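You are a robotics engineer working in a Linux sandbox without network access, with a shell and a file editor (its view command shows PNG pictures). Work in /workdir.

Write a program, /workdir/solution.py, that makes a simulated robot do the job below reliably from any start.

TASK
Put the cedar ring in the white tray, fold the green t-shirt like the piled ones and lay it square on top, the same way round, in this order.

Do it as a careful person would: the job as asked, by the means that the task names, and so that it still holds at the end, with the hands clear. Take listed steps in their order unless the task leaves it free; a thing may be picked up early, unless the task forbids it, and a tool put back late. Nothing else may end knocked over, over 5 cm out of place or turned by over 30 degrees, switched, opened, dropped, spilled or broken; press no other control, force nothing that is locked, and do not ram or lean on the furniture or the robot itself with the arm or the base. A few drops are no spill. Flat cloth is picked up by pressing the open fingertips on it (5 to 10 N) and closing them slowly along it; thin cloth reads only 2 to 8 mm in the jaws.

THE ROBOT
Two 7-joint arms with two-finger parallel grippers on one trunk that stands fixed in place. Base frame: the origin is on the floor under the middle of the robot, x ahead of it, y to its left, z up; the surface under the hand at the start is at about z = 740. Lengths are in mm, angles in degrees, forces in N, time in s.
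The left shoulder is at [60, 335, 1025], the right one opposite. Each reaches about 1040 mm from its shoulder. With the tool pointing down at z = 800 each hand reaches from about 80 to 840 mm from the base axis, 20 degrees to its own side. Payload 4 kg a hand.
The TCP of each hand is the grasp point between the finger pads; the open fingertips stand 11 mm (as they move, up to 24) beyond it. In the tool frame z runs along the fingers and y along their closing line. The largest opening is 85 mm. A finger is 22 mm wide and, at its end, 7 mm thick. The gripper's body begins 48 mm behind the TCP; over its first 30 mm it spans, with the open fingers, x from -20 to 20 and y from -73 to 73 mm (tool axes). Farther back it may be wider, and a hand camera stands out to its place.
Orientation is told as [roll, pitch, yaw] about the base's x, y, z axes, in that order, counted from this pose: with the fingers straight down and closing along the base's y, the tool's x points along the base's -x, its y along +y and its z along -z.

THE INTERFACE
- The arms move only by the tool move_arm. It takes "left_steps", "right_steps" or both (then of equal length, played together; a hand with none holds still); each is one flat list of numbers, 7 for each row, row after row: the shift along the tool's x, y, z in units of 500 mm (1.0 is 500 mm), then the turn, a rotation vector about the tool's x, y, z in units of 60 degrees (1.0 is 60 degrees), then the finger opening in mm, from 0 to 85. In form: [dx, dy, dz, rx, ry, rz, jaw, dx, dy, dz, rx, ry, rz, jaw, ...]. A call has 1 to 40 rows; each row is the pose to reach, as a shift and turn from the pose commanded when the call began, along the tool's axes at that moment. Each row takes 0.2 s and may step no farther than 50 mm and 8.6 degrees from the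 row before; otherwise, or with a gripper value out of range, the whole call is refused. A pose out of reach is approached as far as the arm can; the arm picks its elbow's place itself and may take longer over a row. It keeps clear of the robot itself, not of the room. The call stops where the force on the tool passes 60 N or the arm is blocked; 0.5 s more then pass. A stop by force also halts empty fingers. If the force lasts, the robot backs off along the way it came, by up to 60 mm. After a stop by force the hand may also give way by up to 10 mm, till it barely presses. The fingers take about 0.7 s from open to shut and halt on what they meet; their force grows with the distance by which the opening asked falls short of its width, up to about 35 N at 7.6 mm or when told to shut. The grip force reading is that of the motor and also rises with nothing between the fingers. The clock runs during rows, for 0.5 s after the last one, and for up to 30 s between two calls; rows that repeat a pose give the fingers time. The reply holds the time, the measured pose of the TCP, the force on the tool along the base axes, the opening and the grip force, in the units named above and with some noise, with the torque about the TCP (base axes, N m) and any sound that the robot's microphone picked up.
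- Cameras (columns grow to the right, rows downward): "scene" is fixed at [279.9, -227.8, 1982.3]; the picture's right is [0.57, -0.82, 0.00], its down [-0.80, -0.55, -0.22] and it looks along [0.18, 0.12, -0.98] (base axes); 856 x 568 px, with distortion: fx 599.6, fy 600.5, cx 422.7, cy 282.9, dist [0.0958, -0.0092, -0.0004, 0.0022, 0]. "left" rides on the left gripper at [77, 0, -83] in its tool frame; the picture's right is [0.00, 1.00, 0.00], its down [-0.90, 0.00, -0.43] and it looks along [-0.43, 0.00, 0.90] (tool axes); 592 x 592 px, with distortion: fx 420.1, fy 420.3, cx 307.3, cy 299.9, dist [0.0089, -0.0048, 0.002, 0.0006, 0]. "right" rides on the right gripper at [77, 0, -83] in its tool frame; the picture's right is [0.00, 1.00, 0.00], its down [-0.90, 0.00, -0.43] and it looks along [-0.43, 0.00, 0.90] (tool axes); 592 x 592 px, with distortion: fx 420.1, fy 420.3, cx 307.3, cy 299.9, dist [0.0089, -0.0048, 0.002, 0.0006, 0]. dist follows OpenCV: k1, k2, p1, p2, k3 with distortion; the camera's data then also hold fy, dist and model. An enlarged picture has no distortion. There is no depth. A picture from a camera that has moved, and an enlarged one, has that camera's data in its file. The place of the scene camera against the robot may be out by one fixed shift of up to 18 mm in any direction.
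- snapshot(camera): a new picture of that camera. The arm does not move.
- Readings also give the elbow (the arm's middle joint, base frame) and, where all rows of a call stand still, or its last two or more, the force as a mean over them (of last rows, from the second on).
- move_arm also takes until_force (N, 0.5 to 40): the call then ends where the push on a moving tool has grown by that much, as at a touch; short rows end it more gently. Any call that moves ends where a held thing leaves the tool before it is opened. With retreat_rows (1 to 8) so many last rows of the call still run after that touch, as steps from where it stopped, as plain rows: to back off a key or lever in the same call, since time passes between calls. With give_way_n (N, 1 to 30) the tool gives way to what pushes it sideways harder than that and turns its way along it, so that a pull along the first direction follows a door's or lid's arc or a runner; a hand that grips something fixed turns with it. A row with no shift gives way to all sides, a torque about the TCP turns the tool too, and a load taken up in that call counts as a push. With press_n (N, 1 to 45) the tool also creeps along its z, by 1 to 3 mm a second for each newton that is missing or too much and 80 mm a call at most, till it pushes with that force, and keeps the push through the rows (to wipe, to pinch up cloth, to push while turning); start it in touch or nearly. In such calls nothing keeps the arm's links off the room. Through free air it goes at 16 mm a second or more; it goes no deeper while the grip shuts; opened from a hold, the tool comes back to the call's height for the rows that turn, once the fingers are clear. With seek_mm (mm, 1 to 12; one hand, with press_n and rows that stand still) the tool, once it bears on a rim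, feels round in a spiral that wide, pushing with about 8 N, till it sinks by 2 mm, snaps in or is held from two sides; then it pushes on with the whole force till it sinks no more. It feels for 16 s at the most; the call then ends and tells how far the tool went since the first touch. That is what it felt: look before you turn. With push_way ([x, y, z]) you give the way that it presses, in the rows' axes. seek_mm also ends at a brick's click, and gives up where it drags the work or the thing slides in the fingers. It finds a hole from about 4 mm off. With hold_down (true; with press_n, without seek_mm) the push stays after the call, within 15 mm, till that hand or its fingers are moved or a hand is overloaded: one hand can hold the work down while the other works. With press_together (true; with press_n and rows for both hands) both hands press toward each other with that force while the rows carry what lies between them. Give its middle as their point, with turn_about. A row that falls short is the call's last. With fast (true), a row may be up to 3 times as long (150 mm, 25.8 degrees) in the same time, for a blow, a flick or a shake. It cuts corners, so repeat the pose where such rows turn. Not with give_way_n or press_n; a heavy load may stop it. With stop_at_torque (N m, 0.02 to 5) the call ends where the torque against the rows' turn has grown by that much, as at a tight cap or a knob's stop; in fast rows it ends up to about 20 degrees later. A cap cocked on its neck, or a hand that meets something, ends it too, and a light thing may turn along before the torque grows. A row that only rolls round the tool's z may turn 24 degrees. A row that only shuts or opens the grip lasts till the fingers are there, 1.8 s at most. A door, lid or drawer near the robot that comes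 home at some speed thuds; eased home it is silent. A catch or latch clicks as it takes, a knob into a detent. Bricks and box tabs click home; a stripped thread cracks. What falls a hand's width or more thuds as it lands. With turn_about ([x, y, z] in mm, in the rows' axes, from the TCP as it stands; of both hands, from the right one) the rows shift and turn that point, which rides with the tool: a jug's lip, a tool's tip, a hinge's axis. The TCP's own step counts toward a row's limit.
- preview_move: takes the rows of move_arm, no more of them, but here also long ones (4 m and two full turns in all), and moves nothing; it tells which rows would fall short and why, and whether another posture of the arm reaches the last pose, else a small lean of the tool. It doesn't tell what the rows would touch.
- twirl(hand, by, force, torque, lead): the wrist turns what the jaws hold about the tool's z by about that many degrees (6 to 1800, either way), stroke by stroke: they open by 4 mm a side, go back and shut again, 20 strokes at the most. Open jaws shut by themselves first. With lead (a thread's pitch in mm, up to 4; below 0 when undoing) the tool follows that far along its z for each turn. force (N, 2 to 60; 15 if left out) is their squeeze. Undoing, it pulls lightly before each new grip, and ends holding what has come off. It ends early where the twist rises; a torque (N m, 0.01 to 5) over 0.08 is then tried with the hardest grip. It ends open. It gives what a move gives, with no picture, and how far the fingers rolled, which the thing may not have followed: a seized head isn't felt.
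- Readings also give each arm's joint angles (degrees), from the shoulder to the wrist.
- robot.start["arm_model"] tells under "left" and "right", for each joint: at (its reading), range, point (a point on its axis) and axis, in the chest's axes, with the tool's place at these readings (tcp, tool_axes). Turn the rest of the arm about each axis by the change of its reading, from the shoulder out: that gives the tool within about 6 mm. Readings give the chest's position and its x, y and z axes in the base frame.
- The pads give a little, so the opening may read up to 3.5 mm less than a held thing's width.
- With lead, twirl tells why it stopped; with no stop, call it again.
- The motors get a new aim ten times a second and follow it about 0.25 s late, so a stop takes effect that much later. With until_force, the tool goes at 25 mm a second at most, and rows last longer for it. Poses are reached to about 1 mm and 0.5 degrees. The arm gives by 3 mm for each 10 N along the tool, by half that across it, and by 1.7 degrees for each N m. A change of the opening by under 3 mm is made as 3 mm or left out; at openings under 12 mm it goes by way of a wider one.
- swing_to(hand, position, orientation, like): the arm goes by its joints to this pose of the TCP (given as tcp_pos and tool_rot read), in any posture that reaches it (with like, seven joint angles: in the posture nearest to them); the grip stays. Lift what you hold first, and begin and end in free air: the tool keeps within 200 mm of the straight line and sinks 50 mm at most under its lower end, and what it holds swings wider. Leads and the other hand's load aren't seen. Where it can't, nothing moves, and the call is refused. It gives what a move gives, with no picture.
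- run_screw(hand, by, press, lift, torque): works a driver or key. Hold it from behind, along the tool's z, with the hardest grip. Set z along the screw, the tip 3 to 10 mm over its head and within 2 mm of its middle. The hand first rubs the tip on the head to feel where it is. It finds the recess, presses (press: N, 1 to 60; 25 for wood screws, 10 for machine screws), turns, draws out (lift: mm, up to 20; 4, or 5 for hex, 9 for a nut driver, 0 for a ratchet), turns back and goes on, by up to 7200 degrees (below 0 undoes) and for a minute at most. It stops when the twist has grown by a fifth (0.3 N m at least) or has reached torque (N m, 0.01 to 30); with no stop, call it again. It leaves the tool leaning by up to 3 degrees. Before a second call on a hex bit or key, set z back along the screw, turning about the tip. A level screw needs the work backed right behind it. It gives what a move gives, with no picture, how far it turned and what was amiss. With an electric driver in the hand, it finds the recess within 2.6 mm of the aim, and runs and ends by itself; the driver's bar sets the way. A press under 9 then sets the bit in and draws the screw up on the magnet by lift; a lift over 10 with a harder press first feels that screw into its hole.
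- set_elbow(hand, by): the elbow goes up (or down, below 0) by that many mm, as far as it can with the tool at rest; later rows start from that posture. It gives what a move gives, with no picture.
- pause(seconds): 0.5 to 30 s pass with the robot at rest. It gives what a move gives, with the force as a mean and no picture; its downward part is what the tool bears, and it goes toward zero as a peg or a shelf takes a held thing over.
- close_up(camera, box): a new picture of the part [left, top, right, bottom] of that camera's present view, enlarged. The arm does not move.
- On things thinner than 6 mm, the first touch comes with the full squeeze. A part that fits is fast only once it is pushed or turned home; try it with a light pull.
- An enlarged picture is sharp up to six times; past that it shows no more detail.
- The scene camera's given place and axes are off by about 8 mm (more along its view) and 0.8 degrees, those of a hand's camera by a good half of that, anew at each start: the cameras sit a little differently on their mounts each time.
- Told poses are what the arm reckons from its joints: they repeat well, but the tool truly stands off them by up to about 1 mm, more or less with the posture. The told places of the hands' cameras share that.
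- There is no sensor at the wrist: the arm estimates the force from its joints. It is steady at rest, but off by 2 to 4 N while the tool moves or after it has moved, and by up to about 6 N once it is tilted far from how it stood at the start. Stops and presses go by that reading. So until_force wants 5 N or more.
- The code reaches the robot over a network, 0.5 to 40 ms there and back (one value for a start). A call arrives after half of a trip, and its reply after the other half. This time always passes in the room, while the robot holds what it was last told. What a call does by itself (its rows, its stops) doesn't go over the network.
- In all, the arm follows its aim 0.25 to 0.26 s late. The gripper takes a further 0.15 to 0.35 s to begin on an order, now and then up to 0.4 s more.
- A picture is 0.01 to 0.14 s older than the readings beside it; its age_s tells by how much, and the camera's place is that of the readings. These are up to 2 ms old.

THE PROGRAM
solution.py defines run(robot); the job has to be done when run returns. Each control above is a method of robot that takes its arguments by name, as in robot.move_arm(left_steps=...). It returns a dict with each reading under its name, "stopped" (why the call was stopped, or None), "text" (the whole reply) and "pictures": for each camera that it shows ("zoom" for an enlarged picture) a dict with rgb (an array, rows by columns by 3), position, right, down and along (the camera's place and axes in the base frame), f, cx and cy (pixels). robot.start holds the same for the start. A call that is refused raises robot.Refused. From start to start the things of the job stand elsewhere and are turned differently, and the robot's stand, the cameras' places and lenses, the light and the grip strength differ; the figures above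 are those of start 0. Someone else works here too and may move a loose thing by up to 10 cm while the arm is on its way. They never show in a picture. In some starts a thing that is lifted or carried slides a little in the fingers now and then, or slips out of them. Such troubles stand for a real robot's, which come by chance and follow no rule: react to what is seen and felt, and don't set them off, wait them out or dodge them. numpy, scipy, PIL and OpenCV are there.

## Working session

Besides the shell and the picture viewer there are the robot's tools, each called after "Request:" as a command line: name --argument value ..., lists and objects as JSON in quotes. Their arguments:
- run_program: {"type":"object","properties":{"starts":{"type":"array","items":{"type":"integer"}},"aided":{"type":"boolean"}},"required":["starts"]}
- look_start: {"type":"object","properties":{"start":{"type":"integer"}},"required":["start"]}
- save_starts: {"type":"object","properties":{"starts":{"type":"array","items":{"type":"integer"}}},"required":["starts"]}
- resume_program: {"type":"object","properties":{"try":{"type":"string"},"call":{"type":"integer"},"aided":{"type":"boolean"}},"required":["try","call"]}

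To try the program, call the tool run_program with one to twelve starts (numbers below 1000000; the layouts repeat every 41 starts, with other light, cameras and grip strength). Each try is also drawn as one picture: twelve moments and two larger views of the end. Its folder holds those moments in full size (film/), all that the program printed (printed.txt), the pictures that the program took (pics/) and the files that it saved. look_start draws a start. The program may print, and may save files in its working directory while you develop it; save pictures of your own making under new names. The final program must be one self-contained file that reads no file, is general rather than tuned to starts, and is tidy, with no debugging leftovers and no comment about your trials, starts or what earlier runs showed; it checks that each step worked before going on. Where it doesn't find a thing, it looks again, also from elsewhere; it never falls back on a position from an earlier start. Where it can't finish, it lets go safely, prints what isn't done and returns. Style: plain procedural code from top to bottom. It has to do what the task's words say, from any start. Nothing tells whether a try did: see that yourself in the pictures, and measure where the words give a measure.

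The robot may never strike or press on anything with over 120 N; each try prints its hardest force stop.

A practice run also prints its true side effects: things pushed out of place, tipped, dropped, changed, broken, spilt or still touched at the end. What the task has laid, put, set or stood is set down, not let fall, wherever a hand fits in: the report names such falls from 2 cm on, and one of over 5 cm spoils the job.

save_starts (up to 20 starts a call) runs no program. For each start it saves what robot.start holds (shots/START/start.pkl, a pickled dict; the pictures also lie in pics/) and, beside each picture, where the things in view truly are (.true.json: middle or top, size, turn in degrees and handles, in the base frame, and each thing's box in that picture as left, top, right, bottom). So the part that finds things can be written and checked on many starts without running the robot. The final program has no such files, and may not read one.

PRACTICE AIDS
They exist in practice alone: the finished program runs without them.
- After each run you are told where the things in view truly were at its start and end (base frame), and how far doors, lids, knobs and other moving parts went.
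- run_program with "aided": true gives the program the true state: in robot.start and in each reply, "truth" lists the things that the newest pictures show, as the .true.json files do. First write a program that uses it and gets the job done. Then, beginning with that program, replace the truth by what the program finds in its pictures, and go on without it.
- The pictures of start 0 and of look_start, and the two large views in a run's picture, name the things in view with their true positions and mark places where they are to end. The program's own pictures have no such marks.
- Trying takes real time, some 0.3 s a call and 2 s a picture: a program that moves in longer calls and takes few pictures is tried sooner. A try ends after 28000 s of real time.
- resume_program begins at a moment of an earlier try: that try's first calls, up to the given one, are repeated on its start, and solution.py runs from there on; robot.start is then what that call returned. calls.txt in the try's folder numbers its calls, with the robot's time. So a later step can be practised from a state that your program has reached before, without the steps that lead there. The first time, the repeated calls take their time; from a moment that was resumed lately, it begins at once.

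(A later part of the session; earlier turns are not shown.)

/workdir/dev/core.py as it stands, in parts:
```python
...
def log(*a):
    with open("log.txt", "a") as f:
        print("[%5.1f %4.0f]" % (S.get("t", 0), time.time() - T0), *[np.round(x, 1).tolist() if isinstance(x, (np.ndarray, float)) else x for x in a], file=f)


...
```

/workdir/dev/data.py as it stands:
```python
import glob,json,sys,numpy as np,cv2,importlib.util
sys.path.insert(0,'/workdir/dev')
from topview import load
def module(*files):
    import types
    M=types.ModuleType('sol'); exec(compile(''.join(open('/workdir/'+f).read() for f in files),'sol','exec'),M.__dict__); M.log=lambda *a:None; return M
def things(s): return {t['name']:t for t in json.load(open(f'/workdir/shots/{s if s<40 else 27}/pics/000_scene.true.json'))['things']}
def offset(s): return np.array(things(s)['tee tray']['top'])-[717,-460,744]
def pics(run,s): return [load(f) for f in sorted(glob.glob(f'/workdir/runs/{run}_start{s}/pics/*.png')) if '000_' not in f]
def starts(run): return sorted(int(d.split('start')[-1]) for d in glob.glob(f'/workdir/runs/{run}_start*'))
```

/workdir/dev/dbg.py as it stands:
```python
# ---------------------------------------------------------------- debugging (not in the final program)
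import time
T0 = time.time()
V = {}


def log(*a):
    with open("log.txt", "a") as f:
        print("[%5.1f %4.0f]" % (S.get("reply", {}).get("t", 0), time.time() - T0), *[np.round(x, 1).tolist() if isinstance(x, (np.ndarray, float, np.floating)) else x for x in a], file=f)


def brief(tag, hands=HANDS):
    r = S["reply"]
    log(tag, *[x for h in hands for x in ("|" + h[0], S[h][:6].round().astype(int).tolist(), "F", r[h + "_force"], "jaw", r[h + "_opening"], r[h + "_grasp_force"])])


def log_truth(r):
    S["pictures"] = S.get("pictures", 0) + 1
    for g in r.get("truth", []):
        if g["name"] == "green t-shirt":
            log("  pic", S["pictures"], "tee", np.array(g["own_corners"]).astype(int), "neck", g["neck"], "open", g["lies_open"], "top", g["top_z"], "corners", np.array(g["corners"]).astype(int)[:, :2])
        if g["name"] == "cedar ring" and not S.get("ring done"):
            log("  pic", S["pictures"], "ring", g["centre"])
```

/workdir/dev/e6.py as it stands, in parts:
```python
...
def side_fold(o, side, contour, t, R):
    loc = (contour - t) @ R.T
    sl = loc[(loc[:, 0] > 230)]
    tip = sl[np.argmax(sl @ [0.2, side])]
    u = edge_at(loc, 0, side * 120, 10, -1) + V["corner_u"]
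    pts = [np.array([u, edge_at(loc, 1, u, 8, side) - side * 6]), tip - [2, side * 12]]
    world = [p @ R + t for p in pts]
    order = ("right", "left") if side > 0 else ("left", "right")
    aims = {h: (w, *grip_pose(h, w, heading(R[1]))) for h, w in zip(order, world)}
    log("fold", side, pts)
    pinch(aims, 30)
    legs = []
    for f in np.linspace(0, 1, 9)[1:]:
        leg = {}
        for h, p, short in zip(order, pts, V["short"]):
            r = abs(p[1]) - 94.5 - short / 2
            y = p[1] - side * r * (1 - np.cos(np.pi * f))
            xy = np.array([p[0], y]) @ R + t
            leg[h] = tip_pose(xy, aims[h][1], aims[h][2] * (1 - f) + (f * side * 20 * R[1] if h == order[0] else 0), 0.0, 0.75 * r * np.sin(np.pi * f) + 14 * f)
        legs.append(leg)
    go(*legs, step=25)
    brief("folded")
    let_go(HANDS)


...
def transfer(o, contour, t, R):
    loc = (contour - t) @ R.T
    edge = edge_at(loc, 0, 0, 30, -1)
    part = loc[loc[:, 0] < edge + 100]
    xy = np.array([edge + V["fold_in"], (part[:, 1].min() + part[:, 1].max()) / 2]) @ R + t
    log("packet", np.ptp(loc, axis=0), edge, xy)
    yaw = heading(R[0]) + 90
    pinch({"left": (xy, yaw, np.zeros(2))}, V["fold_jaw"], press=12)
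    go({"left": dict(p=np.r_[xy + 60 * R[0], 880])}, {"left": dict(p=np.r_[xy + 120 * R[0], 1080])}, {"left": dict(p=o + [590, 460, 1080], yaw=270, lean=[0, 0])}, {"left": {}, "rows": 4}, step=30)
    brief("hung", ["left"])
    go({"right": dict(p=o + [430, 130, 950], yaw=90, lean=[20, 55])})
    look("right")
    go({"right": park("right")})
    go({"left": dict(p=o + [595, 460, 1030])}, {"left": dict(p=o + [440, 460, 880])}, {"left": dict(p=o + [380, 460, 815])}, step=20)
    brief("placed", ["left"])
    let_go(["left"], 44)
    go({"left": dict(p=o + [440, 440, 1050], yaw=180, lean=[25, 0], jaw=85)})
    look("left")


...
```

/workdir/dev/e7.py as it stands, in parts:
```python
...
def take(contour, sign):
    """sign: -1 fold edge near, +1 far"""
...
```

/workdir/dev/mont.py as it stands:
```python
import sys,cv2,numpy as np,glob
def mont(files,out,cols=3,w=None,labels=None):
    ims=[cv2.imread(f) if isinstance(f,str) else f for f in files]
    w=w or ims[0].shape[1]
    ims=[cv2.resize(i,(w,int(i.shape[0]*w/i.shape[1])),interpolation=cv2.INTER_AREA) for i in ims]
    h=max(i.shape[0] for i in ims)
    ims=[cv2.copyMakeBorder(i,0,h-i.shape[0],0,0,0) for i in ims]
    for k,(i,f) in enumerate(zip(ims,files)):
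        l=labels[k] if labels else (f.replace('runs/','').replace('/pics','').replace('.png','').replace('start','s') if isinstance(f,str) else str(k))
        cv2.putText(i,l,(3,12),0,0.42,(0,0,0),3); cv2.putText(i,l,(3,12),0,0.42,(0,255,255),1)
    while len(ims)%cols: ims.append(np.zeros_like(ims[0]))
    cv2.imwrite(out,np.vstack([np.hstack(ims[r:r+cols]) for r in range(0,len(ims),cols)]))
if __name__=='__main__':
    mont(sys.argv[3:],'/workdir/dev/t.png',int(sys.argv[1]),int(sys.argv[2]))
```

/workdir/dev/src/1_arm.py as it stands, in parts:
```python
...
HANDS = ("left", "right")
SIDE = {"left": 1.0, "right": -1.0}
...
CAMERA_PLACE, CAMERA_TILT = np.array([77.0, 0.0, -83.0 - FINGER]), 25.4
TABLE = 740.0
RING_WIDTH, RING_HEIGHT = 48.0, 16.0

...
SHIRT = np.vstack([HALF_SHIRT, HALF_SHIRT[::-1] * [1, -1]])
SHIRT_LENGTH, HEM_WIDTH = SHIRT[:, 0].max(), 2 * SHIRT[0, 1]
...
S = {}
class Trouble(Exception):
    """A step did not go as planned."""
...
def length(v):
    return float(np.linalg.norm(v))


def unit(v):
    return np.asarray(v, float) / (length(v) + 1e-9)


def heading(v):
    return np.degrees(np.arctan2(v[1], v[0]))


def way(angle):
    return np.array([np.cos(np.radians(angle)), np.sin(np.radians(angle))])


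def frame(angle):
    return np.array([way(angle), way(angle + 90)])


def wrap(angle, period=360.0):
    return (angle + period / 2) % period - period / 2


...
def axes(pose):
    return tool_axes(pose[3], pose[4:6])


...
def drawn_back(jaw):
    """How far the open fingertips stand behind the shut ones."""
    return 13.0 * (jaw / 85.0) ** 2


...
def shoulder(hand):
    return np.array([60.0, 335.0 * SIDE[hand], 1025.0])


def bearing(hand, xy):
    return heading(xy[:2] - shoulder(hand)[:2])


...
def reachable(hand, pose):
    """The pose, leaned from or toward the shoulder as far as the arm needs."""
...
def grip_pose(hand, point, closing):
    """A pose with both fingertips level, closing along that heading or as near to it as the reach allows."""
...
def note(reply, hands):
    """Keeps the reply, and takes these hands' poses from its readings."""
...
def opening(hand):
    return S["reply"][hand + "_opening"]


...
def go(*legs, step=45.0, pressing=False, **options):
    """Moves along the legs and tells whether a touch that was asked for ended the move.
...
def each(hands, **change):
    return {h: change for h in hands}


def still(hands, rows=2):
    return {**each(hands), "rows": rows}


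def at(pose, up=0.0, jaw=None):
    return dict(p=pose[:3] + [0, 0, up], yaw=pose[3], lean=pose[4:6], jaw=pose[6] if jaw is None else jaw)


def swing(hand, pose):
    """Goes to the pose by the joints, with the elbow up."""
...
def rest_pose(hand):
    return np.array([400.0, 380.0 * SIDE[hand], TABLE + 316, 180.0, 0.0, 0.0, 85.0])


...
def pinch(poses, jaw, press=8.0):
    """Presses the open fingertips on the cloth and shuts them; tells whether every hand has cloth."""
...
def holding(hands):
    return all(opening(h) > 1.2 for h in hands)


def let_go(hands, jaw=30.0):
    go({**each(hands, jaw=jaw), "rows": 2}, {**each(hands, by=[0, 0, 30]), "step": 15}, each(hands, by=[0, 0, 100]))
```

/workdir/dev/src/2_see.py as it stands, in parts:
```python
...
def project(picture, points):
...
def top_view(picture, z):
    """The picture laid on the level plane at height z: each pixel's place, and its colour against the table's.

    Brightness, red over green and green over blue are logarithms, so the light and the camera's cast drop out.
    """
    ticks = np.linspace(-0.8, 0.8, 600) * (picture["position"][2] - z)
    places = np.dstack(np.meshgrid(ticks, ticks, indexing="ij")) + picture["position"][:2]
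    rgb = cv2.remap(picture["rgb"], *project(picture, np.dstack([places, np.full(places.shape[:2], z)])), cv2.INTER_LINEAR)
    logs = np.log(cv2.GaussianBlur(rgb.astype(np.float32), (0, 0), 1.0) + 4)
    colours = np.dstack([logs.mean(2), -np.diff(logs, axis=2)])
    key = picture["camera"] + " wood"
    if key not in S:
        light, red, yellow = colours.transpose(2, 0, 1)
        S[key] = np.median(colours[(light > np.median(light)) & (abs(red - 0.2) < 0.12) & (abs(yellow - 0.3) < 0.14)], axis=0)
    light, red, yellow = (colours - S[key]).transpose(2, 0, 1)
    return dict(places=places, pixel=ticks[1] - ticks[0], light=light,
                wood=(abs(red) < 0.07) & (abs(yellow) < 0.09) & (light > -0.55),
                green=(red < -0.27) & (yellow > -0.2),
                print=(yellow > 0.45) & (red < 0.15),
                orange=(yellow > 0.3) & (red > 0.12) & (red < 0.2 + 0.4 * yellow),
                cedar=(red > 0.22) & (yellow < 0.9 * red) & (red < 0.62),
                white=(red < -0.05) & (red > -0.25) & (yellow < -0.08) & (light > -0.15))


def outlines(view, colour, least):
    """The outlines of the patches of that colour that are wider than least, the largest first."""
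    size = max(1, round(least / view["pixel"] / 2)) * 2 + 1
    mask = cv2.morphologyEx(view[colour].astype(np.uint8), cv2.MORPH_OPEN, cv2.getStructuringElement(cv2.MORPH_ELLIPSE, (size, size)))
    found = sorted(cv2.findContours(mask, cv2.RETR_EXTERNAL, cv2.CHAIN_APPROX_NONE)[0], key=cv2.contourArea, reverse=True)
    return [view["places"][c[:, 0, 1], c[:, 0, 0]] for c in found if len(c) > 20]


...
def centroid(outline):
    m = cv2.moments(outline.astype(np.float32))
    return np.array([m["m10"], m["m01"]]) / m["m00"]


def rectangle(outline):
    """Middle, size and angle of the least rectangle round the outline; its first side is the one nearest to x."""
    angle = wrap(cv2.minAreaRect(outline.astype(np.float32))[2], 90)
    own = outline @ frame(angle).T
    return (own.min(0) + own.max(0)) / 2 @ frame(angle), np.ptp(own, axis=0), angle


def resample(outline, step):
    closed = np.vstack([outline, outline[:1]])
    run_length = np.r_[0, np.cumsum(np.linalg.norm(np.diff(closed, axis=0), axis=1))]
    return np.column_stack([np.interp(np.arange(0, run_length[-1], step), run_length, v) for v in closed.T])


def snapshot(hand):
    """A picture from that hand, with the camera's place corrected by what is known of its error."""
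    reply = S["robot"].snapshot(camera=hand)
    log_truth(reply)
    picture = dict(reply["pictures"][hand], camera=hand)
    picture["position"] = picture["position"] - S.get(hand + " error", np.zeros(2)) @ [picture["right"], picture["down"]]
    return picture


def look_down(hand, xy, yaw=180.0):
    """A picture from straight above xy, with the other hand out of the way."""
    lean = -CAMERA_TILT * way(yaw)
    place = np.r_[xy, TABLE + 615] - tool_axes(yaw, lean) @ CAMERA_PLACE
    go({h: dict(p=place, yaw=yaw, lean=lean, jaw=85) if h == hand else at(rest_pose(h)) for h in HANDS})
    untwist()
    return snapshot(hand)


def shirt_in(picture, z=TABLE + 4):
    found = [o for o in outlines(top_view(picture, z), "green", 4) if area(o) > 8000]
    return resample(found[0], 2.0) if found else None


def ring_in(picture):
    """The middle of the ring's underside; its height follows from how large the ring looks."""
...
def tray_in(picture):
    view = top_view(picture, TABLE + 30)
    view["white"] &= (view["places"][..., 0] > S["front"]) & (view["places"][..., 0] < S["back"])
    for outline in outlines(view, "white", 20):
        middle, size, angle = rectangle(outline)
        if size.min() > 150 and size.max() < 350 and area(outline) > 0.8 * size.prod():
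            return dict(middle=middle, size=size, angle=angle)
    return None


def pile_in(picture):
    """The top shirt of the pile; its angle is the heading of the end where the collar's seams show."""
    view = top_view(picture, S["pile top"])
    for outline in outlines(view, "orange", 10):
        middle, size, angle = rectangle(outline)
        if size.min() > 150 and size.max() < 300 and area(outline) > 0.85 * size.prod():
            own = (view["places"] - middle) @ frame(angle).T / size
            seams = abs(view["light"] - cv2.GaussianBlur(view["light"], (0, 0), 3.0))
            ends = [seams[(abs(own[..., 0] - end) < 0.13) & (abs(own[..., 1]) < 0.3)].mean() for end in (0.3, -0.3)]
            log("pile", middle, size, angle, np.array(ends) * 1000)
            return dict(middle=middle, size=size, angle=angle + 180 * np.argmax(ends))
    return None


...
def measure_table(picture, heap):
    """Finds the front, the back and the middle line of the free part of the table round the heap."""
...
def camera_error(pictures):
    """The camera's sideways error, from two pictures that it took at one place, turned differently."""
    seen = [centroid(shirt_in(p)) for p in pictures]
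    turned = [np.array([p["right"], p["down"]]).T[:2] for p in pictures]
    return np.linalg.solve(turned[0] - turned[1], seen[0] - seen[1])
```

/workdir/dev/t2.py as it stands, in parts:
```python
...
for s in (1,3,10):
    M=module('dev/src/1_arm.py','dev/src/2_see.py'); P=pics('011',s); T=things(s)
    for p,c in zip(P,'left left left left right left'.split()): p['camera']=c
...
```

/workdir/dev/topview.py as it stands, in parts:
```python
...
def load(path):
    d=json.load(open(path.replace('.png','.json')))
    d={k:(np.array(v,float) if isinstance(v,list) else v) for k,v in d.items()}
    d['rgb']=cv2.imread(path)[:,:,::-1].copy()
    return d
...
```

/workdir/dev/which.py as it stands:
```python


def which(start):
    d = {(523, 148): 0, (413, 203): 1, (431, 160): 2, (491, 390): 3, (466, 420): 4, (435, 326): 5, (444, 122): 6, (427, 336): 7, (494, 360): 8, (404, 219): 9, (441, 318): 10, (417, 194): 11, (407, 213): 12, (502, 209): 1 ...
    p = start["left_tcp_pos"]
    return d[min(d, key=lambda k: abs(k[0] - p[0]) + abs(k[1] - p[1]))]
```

View /workdir/dev/t.png

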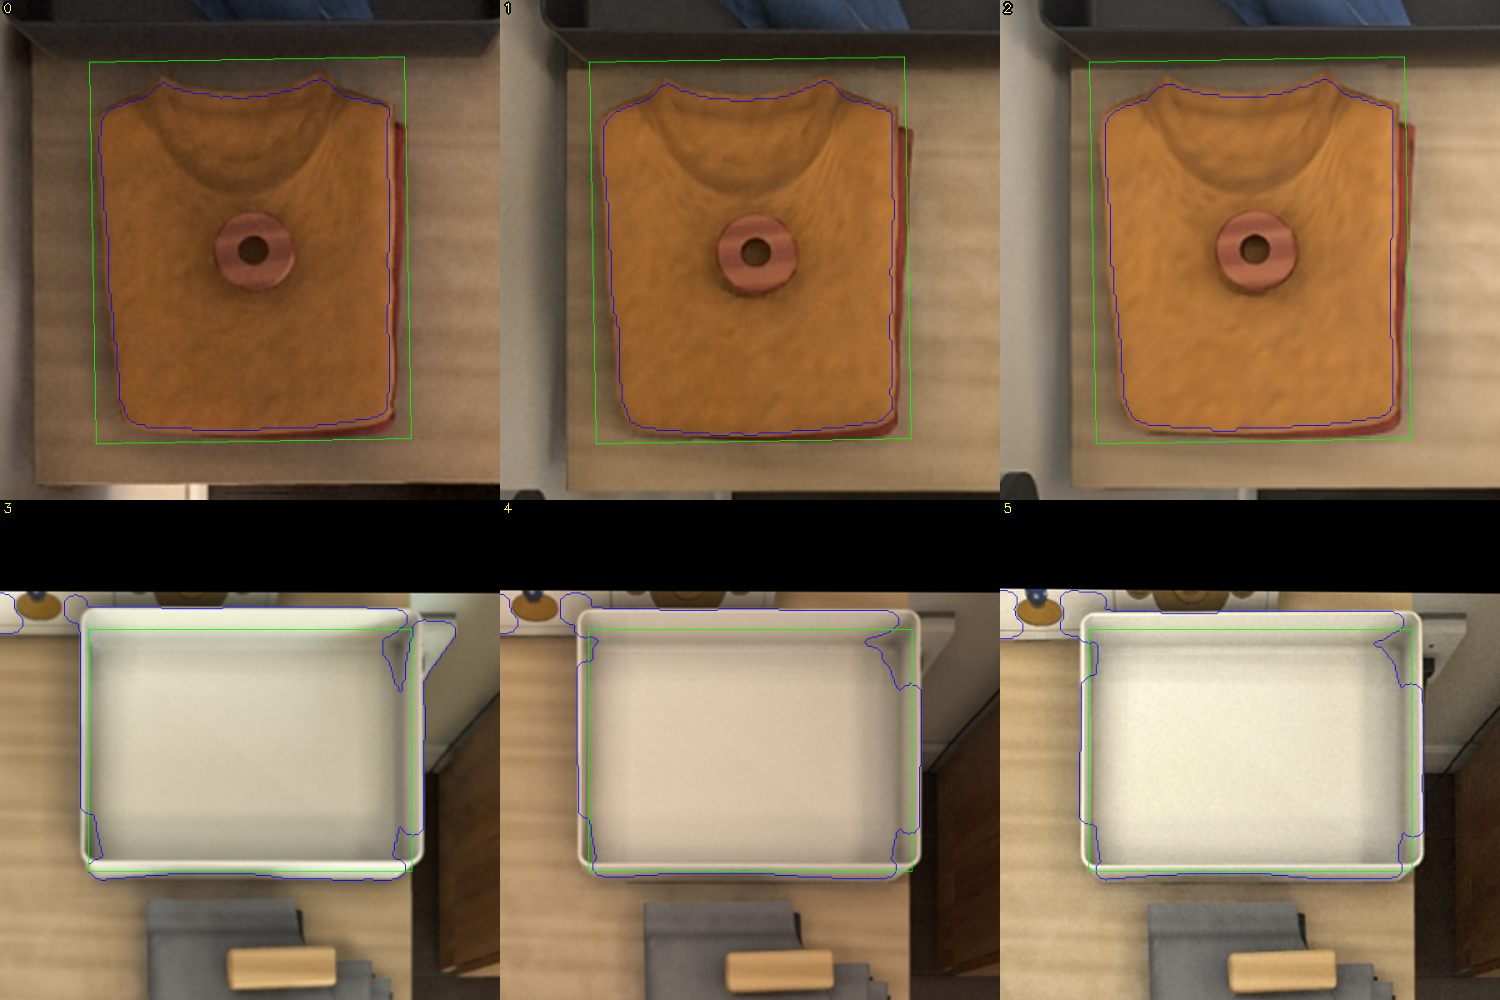

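```bash
cd /workdir/dev/src
python - <<'E'
import re
s=open('2_see.py').read()
s=s.replace('''outlines(view, "white", 20)''','''outlines(view, "white", 60)''')
s=s.replace('''    picture["position"] = picture["position"] - S.get(hand + " error", np.zeros(2)) @ [picture["right"], picture["down"]]
''','''    error = S.get(hand + " error", np.zeros(2)) * (0.5 + 0.5 * (picture["position"][2] - TABLE) / VIEW_HEIGHT)
    picture["position"] = picture["position"] - error @ [picture["right"], picture["down"]]
''').replace("TABLE + 615]","TABLE + VIEW_HEIGHT]")
s+='''def see_shirt():
    """The shirt's outline and the middle of its print, if that shows."""
    for aside in (0, 300, -300):
        picture = look_down("left" if aside >= 0 else "right", [S["front"] + 150, S["middle"] + aside])
        outline = shirt_in(picture)
        if outline is not None:
            view = top_view(picture, TABLE + 4)
            spots = [p for p in view["places"][view["print"]] if cv2.pointPolygonTest(outline.astype(np.float32), tuple(p), False) > 0]
            return outline, np.mean(spots, axis=0) if len(spots) * view["pixel"] ** 2 > 300 else None
    raise Trouble("the shirt is not in sight")


def fit(model, outline, starts):
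    """Lays the model's points on the outline; gives the mean gap, the model's origin and its heading."""
    tree, results = cKDTree(outline), []
    for origin, angle in starts:
        for k in range(30):
            gaps, nearest = tree.query(model @ frame(angle) + origin)
            weights = 1 / (1 + (gaps / max(4.0, 40.0 - 2 * k)) ** 2)
            own, seen = np.average(model, 0, weights), np.average(outline[nearest], 0, weights)
            H = ((model - own) * weights[:, None]).T @ (outline[nearest] - seen)
            angle = heading([H[0, 0] + H[1, 1], H[0, 1] - H[1, 0]])
            origin = seen - own @ frame(angle)
        results.append((np.minimum(gaps, 25).mean(), origin, angle))
    return min(results, key=lambda result: result[0])


def fit_shirt(outline):
    """How far the outline is from a flat shirt's, the middle of the hem and the heading from hem to collar."""
    model = resample(SHIRT, 6.0)
    return fit(model, outline, [(outline.mean(0) - model.mean(0) @ frame(a), a) for a in range(0, 360, 30)])


def corners(outline):
    """Indices of the places where the outline turns sharply outward."""
    before, after = outline - np.roll(outline, 15, axis=0), np.roll(outline, -15, axis=0) - outline
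    turn = wrap(heading(after.T) - heading(before.T)) * np.sign(cv2.contourArea(outline.astype(np.float32), True))
    return [i for i in np.flatnonzero(turn > 40) if turn[i] >= np.take(turn, range(i - 14, i + 15), mode="wrap").max()]


def hem_of(outline):
    """The two ends of the best straight edge that is as long as the hem and has the sides running off squarely."""
    best, points = None, corners(outline)
    for i in points:
        for j in points:
            edge = np.take(outline, range(i, i + (j - i) % len(outline) + 1), axis=0, mode="wrap")
            width = length(edge[-1] - edge[0])
            if not 250 < width < 345 or 2.0 * len(edge) > 1.25 * width:
                continue
            bow = abs((edge - edge[0]) @ way(heading(edge[-1] - edge[0]) + 90)).max()
            sides = [outline[(i - 45) % len(outline)] - edge[0], outline[(j + 45) % len(outline)] - edge[-1]]
            skew = [abs(side @ unit(edge[-1] - edge[0])) + 90 - length(side) for side in sides]
            cost = bow + 0.5 * abs(width - HEM_WIDTH) + 0.5 * min(skew) + 0.2 * max(skew)
            log("hem?", edge[0], edge[-1], width, bow, np.array(skew), cost)
            if cost < 50 and (best is None or cost < best[0]):
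                best = cost, edge[0], edge[-1]
    return best and best[1:]


def edge_at(own, axis, place, sign, band=8.0):
    """The outermost reach of the outline along one axis, at a place on the other."""
    off = abs(own[:, 1 - axis] - place)
    return sign * np.max(sign * own[off < off.min() + band, axis])


'''
open('2_see.py','w').write(s)
s=open('1_arm.py').read()
s=s.replace("TABLE = 740.0\n","TABLE, VIEW_HEIGHT = 740.0, 615.0\n")
open('1_arm.py','w').write(s)
E
cd ..; cat > t3.py <<'E'
from data import *
from mont import mont
import re
M=module('dev/src/1_arm.py','dev/src/2_see.py')
ims=[];ls=[]
for run in sys.argv[1].split(','):
  for s in starts(run):
    fs=[f for f in sorted(glob.glob(f'/workdir/runs/{run}_start{s}/pics/*_left.png')) if '000_' not in f][int(sys.argv[2]):int(sys.argv[3])]
    M.S.clear()
    for f in fs:
        p=load(f); p['camera']='left'
        if p['position'][2]<1250: continue
        o=M.shirt_in(p)
        if o is None: continue
        out=[]; M.log=lambda *a: out.append(a)
        hem=M.hem_of(o); cost,t,a=M.fit_shirt(o)
        im=p['rgb'][...,::-1].copy()
        px=lambda q: np.round(np.column_stack(M.project(p,np.c_[q,np.full(len(q),744)]))).astype(np.int32)
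        for q in px(o[M.corners(o)]): cv2.circle(im,tuple(q.tolist()),4,(255,0,0),-1)
        if hem: cv2.polylines(im,[px(np.array(hem))],False,(0,0,255),3)
        ims.append(im[0:440,80:520]); ls.append(f"{run[1:]}/{s} f{cost:.0f} "+' '.join('%.0f'%c for c in sorted(x[-1] for x in out)))
mont(ims,'t.png',9,210,ls)
E
python t3.py 008,009 0 3
```

```text
(no output)
```

View /workdir/dev/t.png

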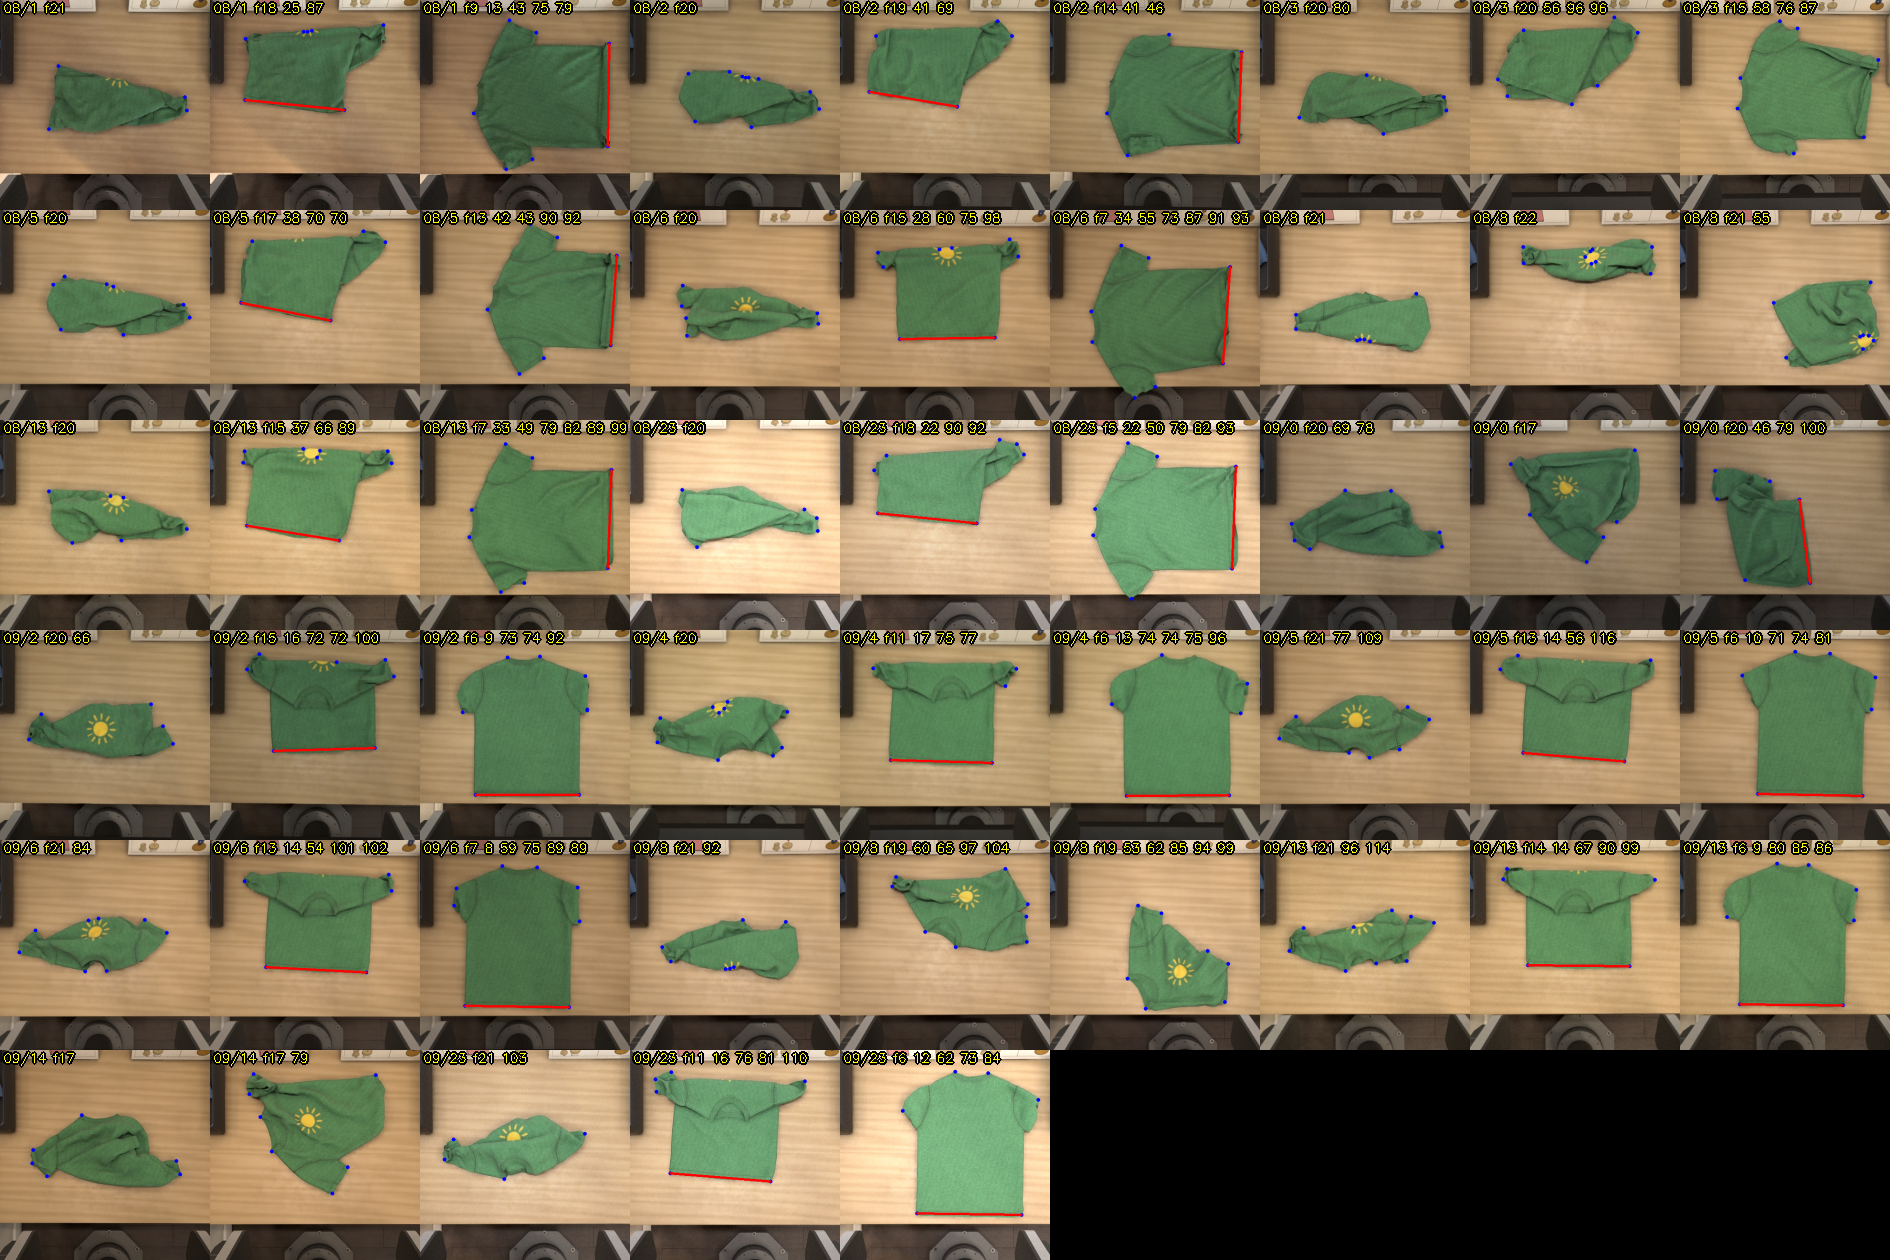

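```bash
cd /workdir/dev/src
python - <<'E'
s=open('2_see.py').read()
s=s.replace('''                green=(red < -0.27) & (yellow > -0.2),
                print=(yellow > 0.45) & (red < 0.15),
''','''                green=((red < -0.27) & (yellow > -0.2)) | ((red < 0.08) & (yellow > 0.35)),
                print=(yellow > 0.55) & (abs(red) < 0.15),
''')
open('2_see.py','w').write(s)
E
cat > 3_ring.py <<'E'
# ---------------------------------------------------------------- the table and the ring

def survey():
    """Finds the shirt and the free part of the table, and measures the left camera's error on the way."""
    for h in HANDS[::-1]:
        swing(h, rest_pose(h))
    for hand, xy in (("left", (420, 50)), ("left", (500, 350)), ("right", (500, -300))):
        heap = shirt_in(look_down(hand, xy))
        if heap is not None:
            break
    else:
        raise Trouble("the shirt is not in sight")
    above = centroid(heap) - [60, 0]
    S["left error"] = camera_error([look_down("left", above, yaw) for yaw in (90.0, 180.0)])
    picture = snapshot("left")
    measure_table(picture, shirt_in(picture))
    S["spot"] = handover_spot(picture)
    log("error", S["left error"], "spot", S["spot"])


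def handover_spot(picture):
    """A bare place on the table, as near to both shoulders as there is one."""
    view = top_view(picture, TABLE)
    bare = cv2.morphologyEx(view["wood"].astype(np.uint8), cv2.MORPH_CLOSE, np.ones((5, 5)))
    places = view["places"][cv2.distanceTransform(bare, cv2.DIST_L2, 5) * view["pixel"] > 80]
    if not len(places):
        raise Trouble("the table has no bare place")
    return places[cdist(places, [shoulder(h)[:2] for h in HANDS]).max(1).argmin()]


def find(name, finder, sides):
    """Looks down on these stretches of the table, then on the others, till the finder sees its thing."""
    for forward in (130, 260):
        for aside in list(sides) + [s for s in (420, 0, -420) if s not in sides]:
            y = S["middle"] + aside
            thing = finder(look_down("left" if aside >= 0 else "right", [S["front"] + forward, y]))
            if thing is not None:
                return thing
    raise Trouble(f"the {name} is not in sight")


def lies_in(tray, point):
    return bool(np.all(abs(frame(tray["angle"]) @ (point[:2] - tray["middle"])) < tray["size"] / 2 - 20))


def nearest_hand(point):
    return min(HANDS, key=lambda h: length(point[:2] - shoulder(h)[:2]))


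def take_ring(hand, ring):
    """Follows the ring from close above, feels for what it lies on and grips it; gives that height."""
    for _ in range(4):
        pose = grip_pose(hand, ring, 90)
        go({hand: at(pose, 150, 85)}, {hand: at(pose, 50, 85)}, still([hand]))
        seen = ring_in(snapshot(hand))
        if seen is None:
            raise Trouble("the ring is no longer there")
        moved, ring = length((seen - ring)[:2]), seen
        if moved < 20:
            break
    pose = grip_pose(hand, ring, 90)
    go({hand: at(pose, 25, 72)}, still([hand]))
    if not go({hand: at(pose, -30, 72)}, step=5, until_force=6):
        raise Trouble("nothing is felt under the ring")
    ground = S[hand][2] + drawn_back(72)
    brief("ground %.1f ring %s" % (ground, ring.round()), [hand])
    go({hand: dict(p=np.r_[S[hand][:2], ground + 3 - drawn_back(RING_WIDTH)])}, {hand: dict(jaw=0)})
    brief("ring", [hand])
    if abs(opening(hand) - RING_WIDTH) > 5:
        raise Trouble("the ring is not in the fingers")
    return ground


def set_ring_down(hand, way_points, height):
    """Carries the ring at that height and lowers it at the last point till it touches."""
    poses = [grip_pose(hand, np.r_[xy, height], 90) for xy in way_points]
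    go({hand: dict(p=np.r_[S[hand][:2], height])}, *[{hand: at(q)} for q in poses], {hand: at(poses[-1], TABLE + 25 - height)}, still([hand]), step=35)
    touched = go({hand: at(poses[-1], TABLE - 12 - height)}, step=5, until_force=6)
    brief("set %s" % touched, [hand])
    go({hand: dict(jaw=70), "rows": 2}, {hand: dict(by=[0, 0, 150])})


def back_off():
    """Lays down what the hands still hold, opens them and lifts them clear."""
    for h in HANDS:
        try:
            go({h: dict(jaw=max(opening(h) + 20, 40) if opening(h) < 65 else 85), "rows": 2}, {h: dict(p=np.r_[S[h][:2], max(S[h][2], TABLE + 200)])})
        except Trouble as trouble:
            log("back off", trouble)


def put_ring_in_tray():
    """Where one hand does not reach both the ring and the tray, the ring changes hands on the table."""
    sides = [420]
    for _ in range(8):
        try:
            ring = find("ring", ring_in, sides)
            tray = find("tray", tray_in, [-420]) if sides != [420] or True else None
            log("ring at", ring, "tray", tray)
            if lies_in(tray, ring):
                return
            hand = nearest_hand(tray["middle"])
            direct = length(ring[:2] - shoulder(hand)[:2]) < 780
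            hand = hand if direct else nearest_hand(ring)
            go({h: at(rest_pose(h)) for h in HANDS if h != hand})
            ground = take_ring(hand, ring)
            S.setdefault("pile top", ground)
            if direct:
                set_ring_down(hand, [tray["middle"] - [25, 0]], TABLE + 80)
            else:
                set_ring_down(hand, [[S["front"] + 85, ring[1] - SIDE[hand] * 150], S["spot"]], ground + 20)
            sides = [420 * SIDE[hand] if direct else 0]
        except Trouble as trouble:
            log("trouble", trouble)
            back_off()
    raise Trouble("the ring is not in the tray")


E
cat > 4_shirt.py <<'E'
# ---------------------------------------------------------------- spreading the shirt

def centre_line():
    """Where the shirt is laid: on the table's middle, or as near to it as suits both arms."""
    return float(np.clip(0, S["middle"] - 50, S["middle"] + 45))


def tip_grip(hand, outline, tip):
    """A pinch just inside a tip of the outline, closing along the tip."""
    inward = unit(outline[np.linalg.norm(outline - tip, axis=1) < 70].mean(0) - tip)
    return grip_pose(hand, np.r_[tip + 12 * inward, TABLE], heading(inward))


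def draw_out(outline, tip, toward):
    """Lifts the shirt by one tip and lays it out across the table, over itself."""
    hand = "left"
    pose = tip_grip(hand, outline, tip)
    natural = bearing(hand, tip) + 180
    turn = wrap(-90 * toward - heading(tip - centroid(outline)))
    if not pose[4:6].any():
        pose[3] = natural + wrap(pose[3] + turn / 2 - natural, 180) - turn / 2
    pose[3] = np.clip(pose[3], natural - 150, natural + 150)
    if not pinch({hand: pose}, 40):
        raise Trouble("no cloth in the fingers")
    x, y = S["front"] + 210, S["middle"] + 15
    yaw = np.clip(pose[3] + turn, natural - 140, natural + 140)
    go({hand: dict(by=[0, 0, 200])}, {hand: dict(p=[x, y - toward * 110, TABLE + V["hang"]])}, {hand: dict(yaw=yaw)}, still([hand], 3),
       {hand: dict(p=[x, y - toward * 60, TABLE + 286])}, {hand: dict(p=[x, y + toward * 220, TABLE + 16], lean=[0, 0])})
    brief("drawn", [hand])
    let_go([hand], 40)


def pair(middle, gap, angle, yaws, **change):
    """A leg for both hands, gap apart round the middle, on a line turned by the angle from the y axis."""
    return {h: dict(p=middle + np.r_[SIDE[h] * gap / 2 * way(90 + angle), 0], yaw=yaws[h] + angle, **change) for h in HANDS}


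def hang_up(place, yaws, widest):
    """Lifts what both hands hold to that place, draws it taut between them and gives their distance."""
    across = (S["left"] - S["right"])[:2]
    start, gap, angle = (S["left"] + S["right"])[:3] / 2 + [0, 0, 100], length(across), wrap(heading(across) - 90)
    gap = min(gap, widest - 20)
    go(each(HANDS, by=[0, 0, 100]), *[pair(start + (place - start) * f, gap, angle * (1 - f), yaws) for f in (0.25, 0.5, 0.75)],
       pair(place, gap, 0, yaws, lean=[10, 0]), still(HANDS))
    go(pair(place, widest, 0, yaws), step=10, until_force=5)
    brief("taut")
    if not holding(HANDS):
        raise Trouble("the cloth has left a hand")
    return length((S["left"] - S["right"])[:2])


def lay_by_tips(outline, tips):
    tips = dict(zip(HANDS, sorted(tips, key=lambda p: -p[1])))
    if not pinch({h: tip_grip(h, outline, tips[h]) for h in HANDS}, 40):
        raise Trouble("no cloth in the fingers")
    x, y, yaws = S["front"], centre_line(), dict.fromkeys(HANDS, 180.0)
    gap = hang_up(np.array([x + 130, y, TABLE + 410]), yaws, 520) - 12
    go(pair([x + 65, y, TABLE + 346], gap, 0, yaws, lean=[0, 0]), pair([x + 345, y, TABLE + 46], gap, 0, yaws), pair([x + 405, y, TABLE + 11], gap, 0, yaws), step=40)
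    let_go(HANDS, 40)


def lay_by_hem(outline, left, right, turned):
    """Lays the shirt by its hem corners, away from the robot or, if turned, across the table."""
    across = unit(left - right)
    inward = way(heading(across) + 90) * np.sign(way(heading(across) + 90) @ (centroid(outline) - left))
    angle, poses, yaws = wrap(heading(across) - 90), {}, {}
    end = -90.0 if turned else 0.0
    for h, corner in zip(HANDS, (left, right)):
        point = np.r_[corner - SIDE[h] * 15 * across + V["hem_in"] * inward, TABLE]
        yaws[h] = min((90.0, 270.0), key=lambda yaw: max(abs(yaw + a - bearing(h, point) - 180) for a in (angle, end)) - 30 * (yaw == 180 + 90 * SIDE[h]))
        poses[h] = reachable(h, np.r_[point, yaws[h] + angle, 0, 0, 0])
    if not pinch(poses, 30):
        raise Trouble("no cloth in the fingers")
    x, y = S["front"], centre_line()
    above = np.array([x + (240 if turned else 100), y, TABLE + 470])
    gap = min(hang_up(above, yaws, 310) - 10, 292)
    if turned:
        side = 1 if S["middle"] >= -15 else -1
        aside = np.array([x + 235, S["middle"] + side * 220, TABLE + 466])
        go(*[pair(above + (aside - above) * f, gap, end * f, yaws) for f in (0.25, 0.5, 0.75, 1)], pair(aside - [0, 0, 100], gap, end, yaws),
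           pair([x + 235, -side * 30, TABLE + 11], gap, end, yaws, lean=[0, 0]), step=35)
    else:
        go(pair([x + V["x0"], y, TABLE + 461], gap, 0, yaws, lean=[0, 0]), still(HANDS, 4), pair([x + V["x0"] + 25, y, TABLE + 416], gap, 0, yaws),
           pair([x + V["x0"] + 395, y, TABLE + 56], gap, 0, yaws, lean=[10, 0]), {**pair([x + V["x0"] + 448, y, TABLE + 9], gap, 0, yaws, lean=[15, 0]), "step": 25}, step=35)
    brief("laid")
    right_corner = S["right"][:2].copy()
    let_go(HANDS)
    return right_corner if turned else None


def spread():
    """Lays the shirt out flat, face down and with the hem away from the robot; gives its outline and its axes."""
    handed_over, draws = None, 0
    for _ in range(V["lays"]):
        outline, mark = see_shirt()
        misfit, origin, angle = fit_shirt(outline)
        hem = hem_of(outline)
        spans = cdist(outline, outline)
        log("shirt: misfit", misfit, origin, angle, "mark", mark, "hem", hem, "span", spans.max())
        if misfit < 8 and mark is None and abs(wrap(angle - 180)) < 12:
            return outline, origin, angle
        try:
            if hem:
                left, right = sorted(hem, key=lambda p: -p[1])
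                turned = False
                if handed_over is not None:
                    left, right = sorted(hem, key=lambda p: length(p - handed_over))
                elif misfit < 10:
                    left, right = sorted(hem, key=lambda p: p @ way(angle + (90 if mark is None else -90)))
                    turned = abs(wrap(heading(left - right) - 90)) > 100
                    if turned:
                        left, right = right, left
                handed_over = None
                handed_over = lay_by_hem(outline, left, right, turned)
            elif spans.max() > 330:
                lay_by_tips(outline, outline[list(np.unravel_index(spans.argmax(), spans.shape))])
            else:
                tips = outline[corners(outline)]
                tips = tips[np.argsort(-np.linalg.norm(tips - centroid(outline), axis=1))]
                tip = tips[0]
                if V["pick"] and not draws:
                    tip = outline[np.argmax(outline @ unit(centroid(outline) - tip + 0))]
                    c = centroid(outline); d = way(heading(c - tips[0]) - 8); tip = c + d * (edge_at((outline - c) @ frame(heading(d)).T, 0, 0, 1))
                draws += 1
                draw_out(outline, tip, V["toward"])
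        except Trouble as trouble:
            log("trouble", trouble)
            back_off()
    raise Trouble("the shirt does not lie flat")


# ---------------------------------------------------------------- folding

def turn_over(targets, rest):
    """Carries the pinched cloth over an arch to the targets and lets it go there."""
    start = {h: S[h].copy() for h in targets}
    legs = [{h: dict(p=[*(q[:2] + (targets[h] - q[:2]) * (1 - np.cos(np.pi * f)) / 2),
                        TABLE + 0.375 * length(targets[h] - q[:2]) * np.sin(np.pi * f) + rest * f], lean=q[4:6] * (1 - f))
             for h, q in start.items()} for f in np.linspace(0.1, 1, 10)]
    go(*legs, step=28)
    brief("over", targets)
    let_go(list(targets))


def fold_in(points, origin, angle, half_width):
    """Folds these points of the shirt's side, one a hand, over the line half_width from its middle."""
    R = frame(angle)
    poses = {h: grip_pose(h, np.r_[p @ R + origin, TABLE], angle + 90) for h, p in points.items()}
    for _ in range(2):
        if pinch(poses, 30):
            break
        let_go(list(poses))
    turn_over({h: np.array([u, np.sign(v) * (2 * half_width + V["short"]) - v]) @ R + origin for h, (u, v) in points.items()}, 14)


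def fold_side(outline, origin, angle, side, half_width):
    """side is 1 for the part to the left of the line from hem to collar, else -1."""
    own = (outline - origin) @ frame(angle).T
    upper = own[own[:, 0] > 230]
    cuff = upper[np.argmax(upper @ [0.2, side])] - [2, side * 12]
    along = edge_at(own, 0, side * 120, -1) + V["corner_u"]
    corner = np.array([along, edge_at(own, 1, along, side) - side * 6])
    near, other = HANDS[::-side] if abs(wrap(angle)) > 90 else HANDS[::side]
    log("side", side, near, corner, cuff)
    if V["side"] == "cross":
        fold_in({near: corner, other: cuff}, origin, angle, half_width)
    elif V["side"] == "plain":
        fold_in({other: corner, near: cuff}, origin, angle, half_width)
    else:
        go({other: at(rest_pose(other))})
        fold_in({near: cuff}, origin, angle, half_width)
        own = (see_shirt()[0] - origin) @ frame(angle).T
        go({other: at(rest_pose(other))})
        along = edge_at(own, 0, side * 120, -1) + V["corner_u"]
        fold_in({near: np.array([along, edge_at(own, 1, along, side) - side * 6])}, origin, angle, half_width)


def fold_half(outline, origin, angle):
    R = frame(angle)
    own = (outline - origin) @ R.T
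    poses, targets = {}, {}
    for h in HANDS:
        side = SIDE[h] * np.sign(R[1, 1])
        along = edge_at(own, 0, side * 65, -1) + V["half_u"]
        across = edge_at(own, 1, along, side) - side * V["half_in"]
        poses[h] = grip_pose(h, np.r_[[along, across] @ R + origin, TABLE], angle + 90)
        targets[h] = [V["hem_to"] - along, across] @ R + origin
    pinch(poses, 32)
    turn_over(targets, 22)


# ---------------------------------------------------------------- stacking

def stack(outline, pile):
    """Takes the packet by its fold with both hands and lays it, turned over, on the pile."""
    middle, size, angle = rectangle(outline)
    R = frame(angle)
    own = (outline - middle) @ R.T
    poses = {}
    for h, yaw, lean in (("left", 90, -8), ("right", *V["right"])):
        across = edge_at(own, 1, size[0] / 2 - 35, SIDE[h]) - SIDE[h] * V["fold_side"]
        point = [edge_at(own, 0, across, 1) - V["fold_in"], across] @ R + middle
        poses[h] = np.r_[point, TABLE, yaw + angle, lean * R[1], 0]
    log("packet", middle, size, angle)
    pinch(poses, V["fold_jaw"], press=10)
    start, gap = (S["left"] + S["right"])[:3] / 2, length((S["left"] - S["right"])[:2])
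    top, P = S["pile top"], frame(pile["angle"])
    yaws = {h: poses[h][3] - angle for h in HANDS}

    def leg(xy, z, turn, left=0.0):
        both = pair(np.r_[xy, z], gap, turn, yaws)
        both["left"]["lean"], both["right"]["lean"] = np.array([0, left]), np.array([0, V["right"][1]])
        return both

    def over_pile(along, up):
        return leg(pile["middle"] + (along + 4) * P[0], top + up, pile["angle"])

    go(leg(start[:2] - 30 * R[0], TABLE + 90, angle, -8), leg(start[:2] - 150 * R[0], TABLE + 260, angle, -8), leg(start[:2] - 150 * R[0], TABLE + 330, angle, -8),
       over_pile(99, 275), still(HANDS, 3), step=30)
    brief("hung")
    go(over_pile(110, 223), over_pile(-40, 63), over_pile(-98, 20), step=20)
    brief("placed")
    let_go(HANDS, 34)


def job():
    survey()
    put_ring_in_tray()
    S["ring done"] = True
    pile = find("pile", pile_in, [420])
    outline, origin, angle = spread()
    for side in (1, -1):
        fold_side(outline, origin, angle, side, 93)
        outline = see_shirt()[0]
    fold_half(outline, origin, angle)
    stack(see_shirt()[0], pile)
    outline = shirt_in(look_down("left", pile["middle"]), S["pile top"] + 12)
    middle, size, angle = rectangle(outline)
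    log("result", middle - pile["middle"], size, angle - pile["angle"])


def run(robot):
    S.clear()
    S.update({h: np.array([0, 0, 0, 180.0, 0, 0, 85.0]) for h in HANDS}, robot=robot)
    note(robot.start, HANDS)
    variant(robot)
    try:
        job()
    except (Trouble, robot.Refused) as trouble:
        log("trouble", trouble)
E
cat > ../var.py <<'E'


def variant(robot):
    s = which(robot.start)
    order = [13, 2, 3, 4, 5, 6, 0, 7, 8, 23, 14, 9]
    k = order.index(s) if s in order else s
    pick = k % 2
    V.update(lays=7, pick=pick, toward=-1 if pick else 1, hang=(466, 520)[k // 2 % 2], hem_in=5, x0=5, short=20, corner_u=20,
             side=("cross", "plain", "seq")[k % 3], half_u=18, half_in=(6, 12)[k // 3 % 2], hem_to=390,
             right=((95, 22), (270, 45))[k // 2 % 2], fold_side=22, fold_in=(8, 14)[k // 4 % 2], fold_jaw=(44, 54, 36)[k // 4])
    log(s, V)
E
cat > ../build.sh <<'E'
cd /workdir/dev; cat src/1_arm.py dbg.py src/2_see.py src/3_ring.py src/4_shirt.py which.py var.py > ../solution.py
E
sh ../build.sh
```

```text
(no output)
```

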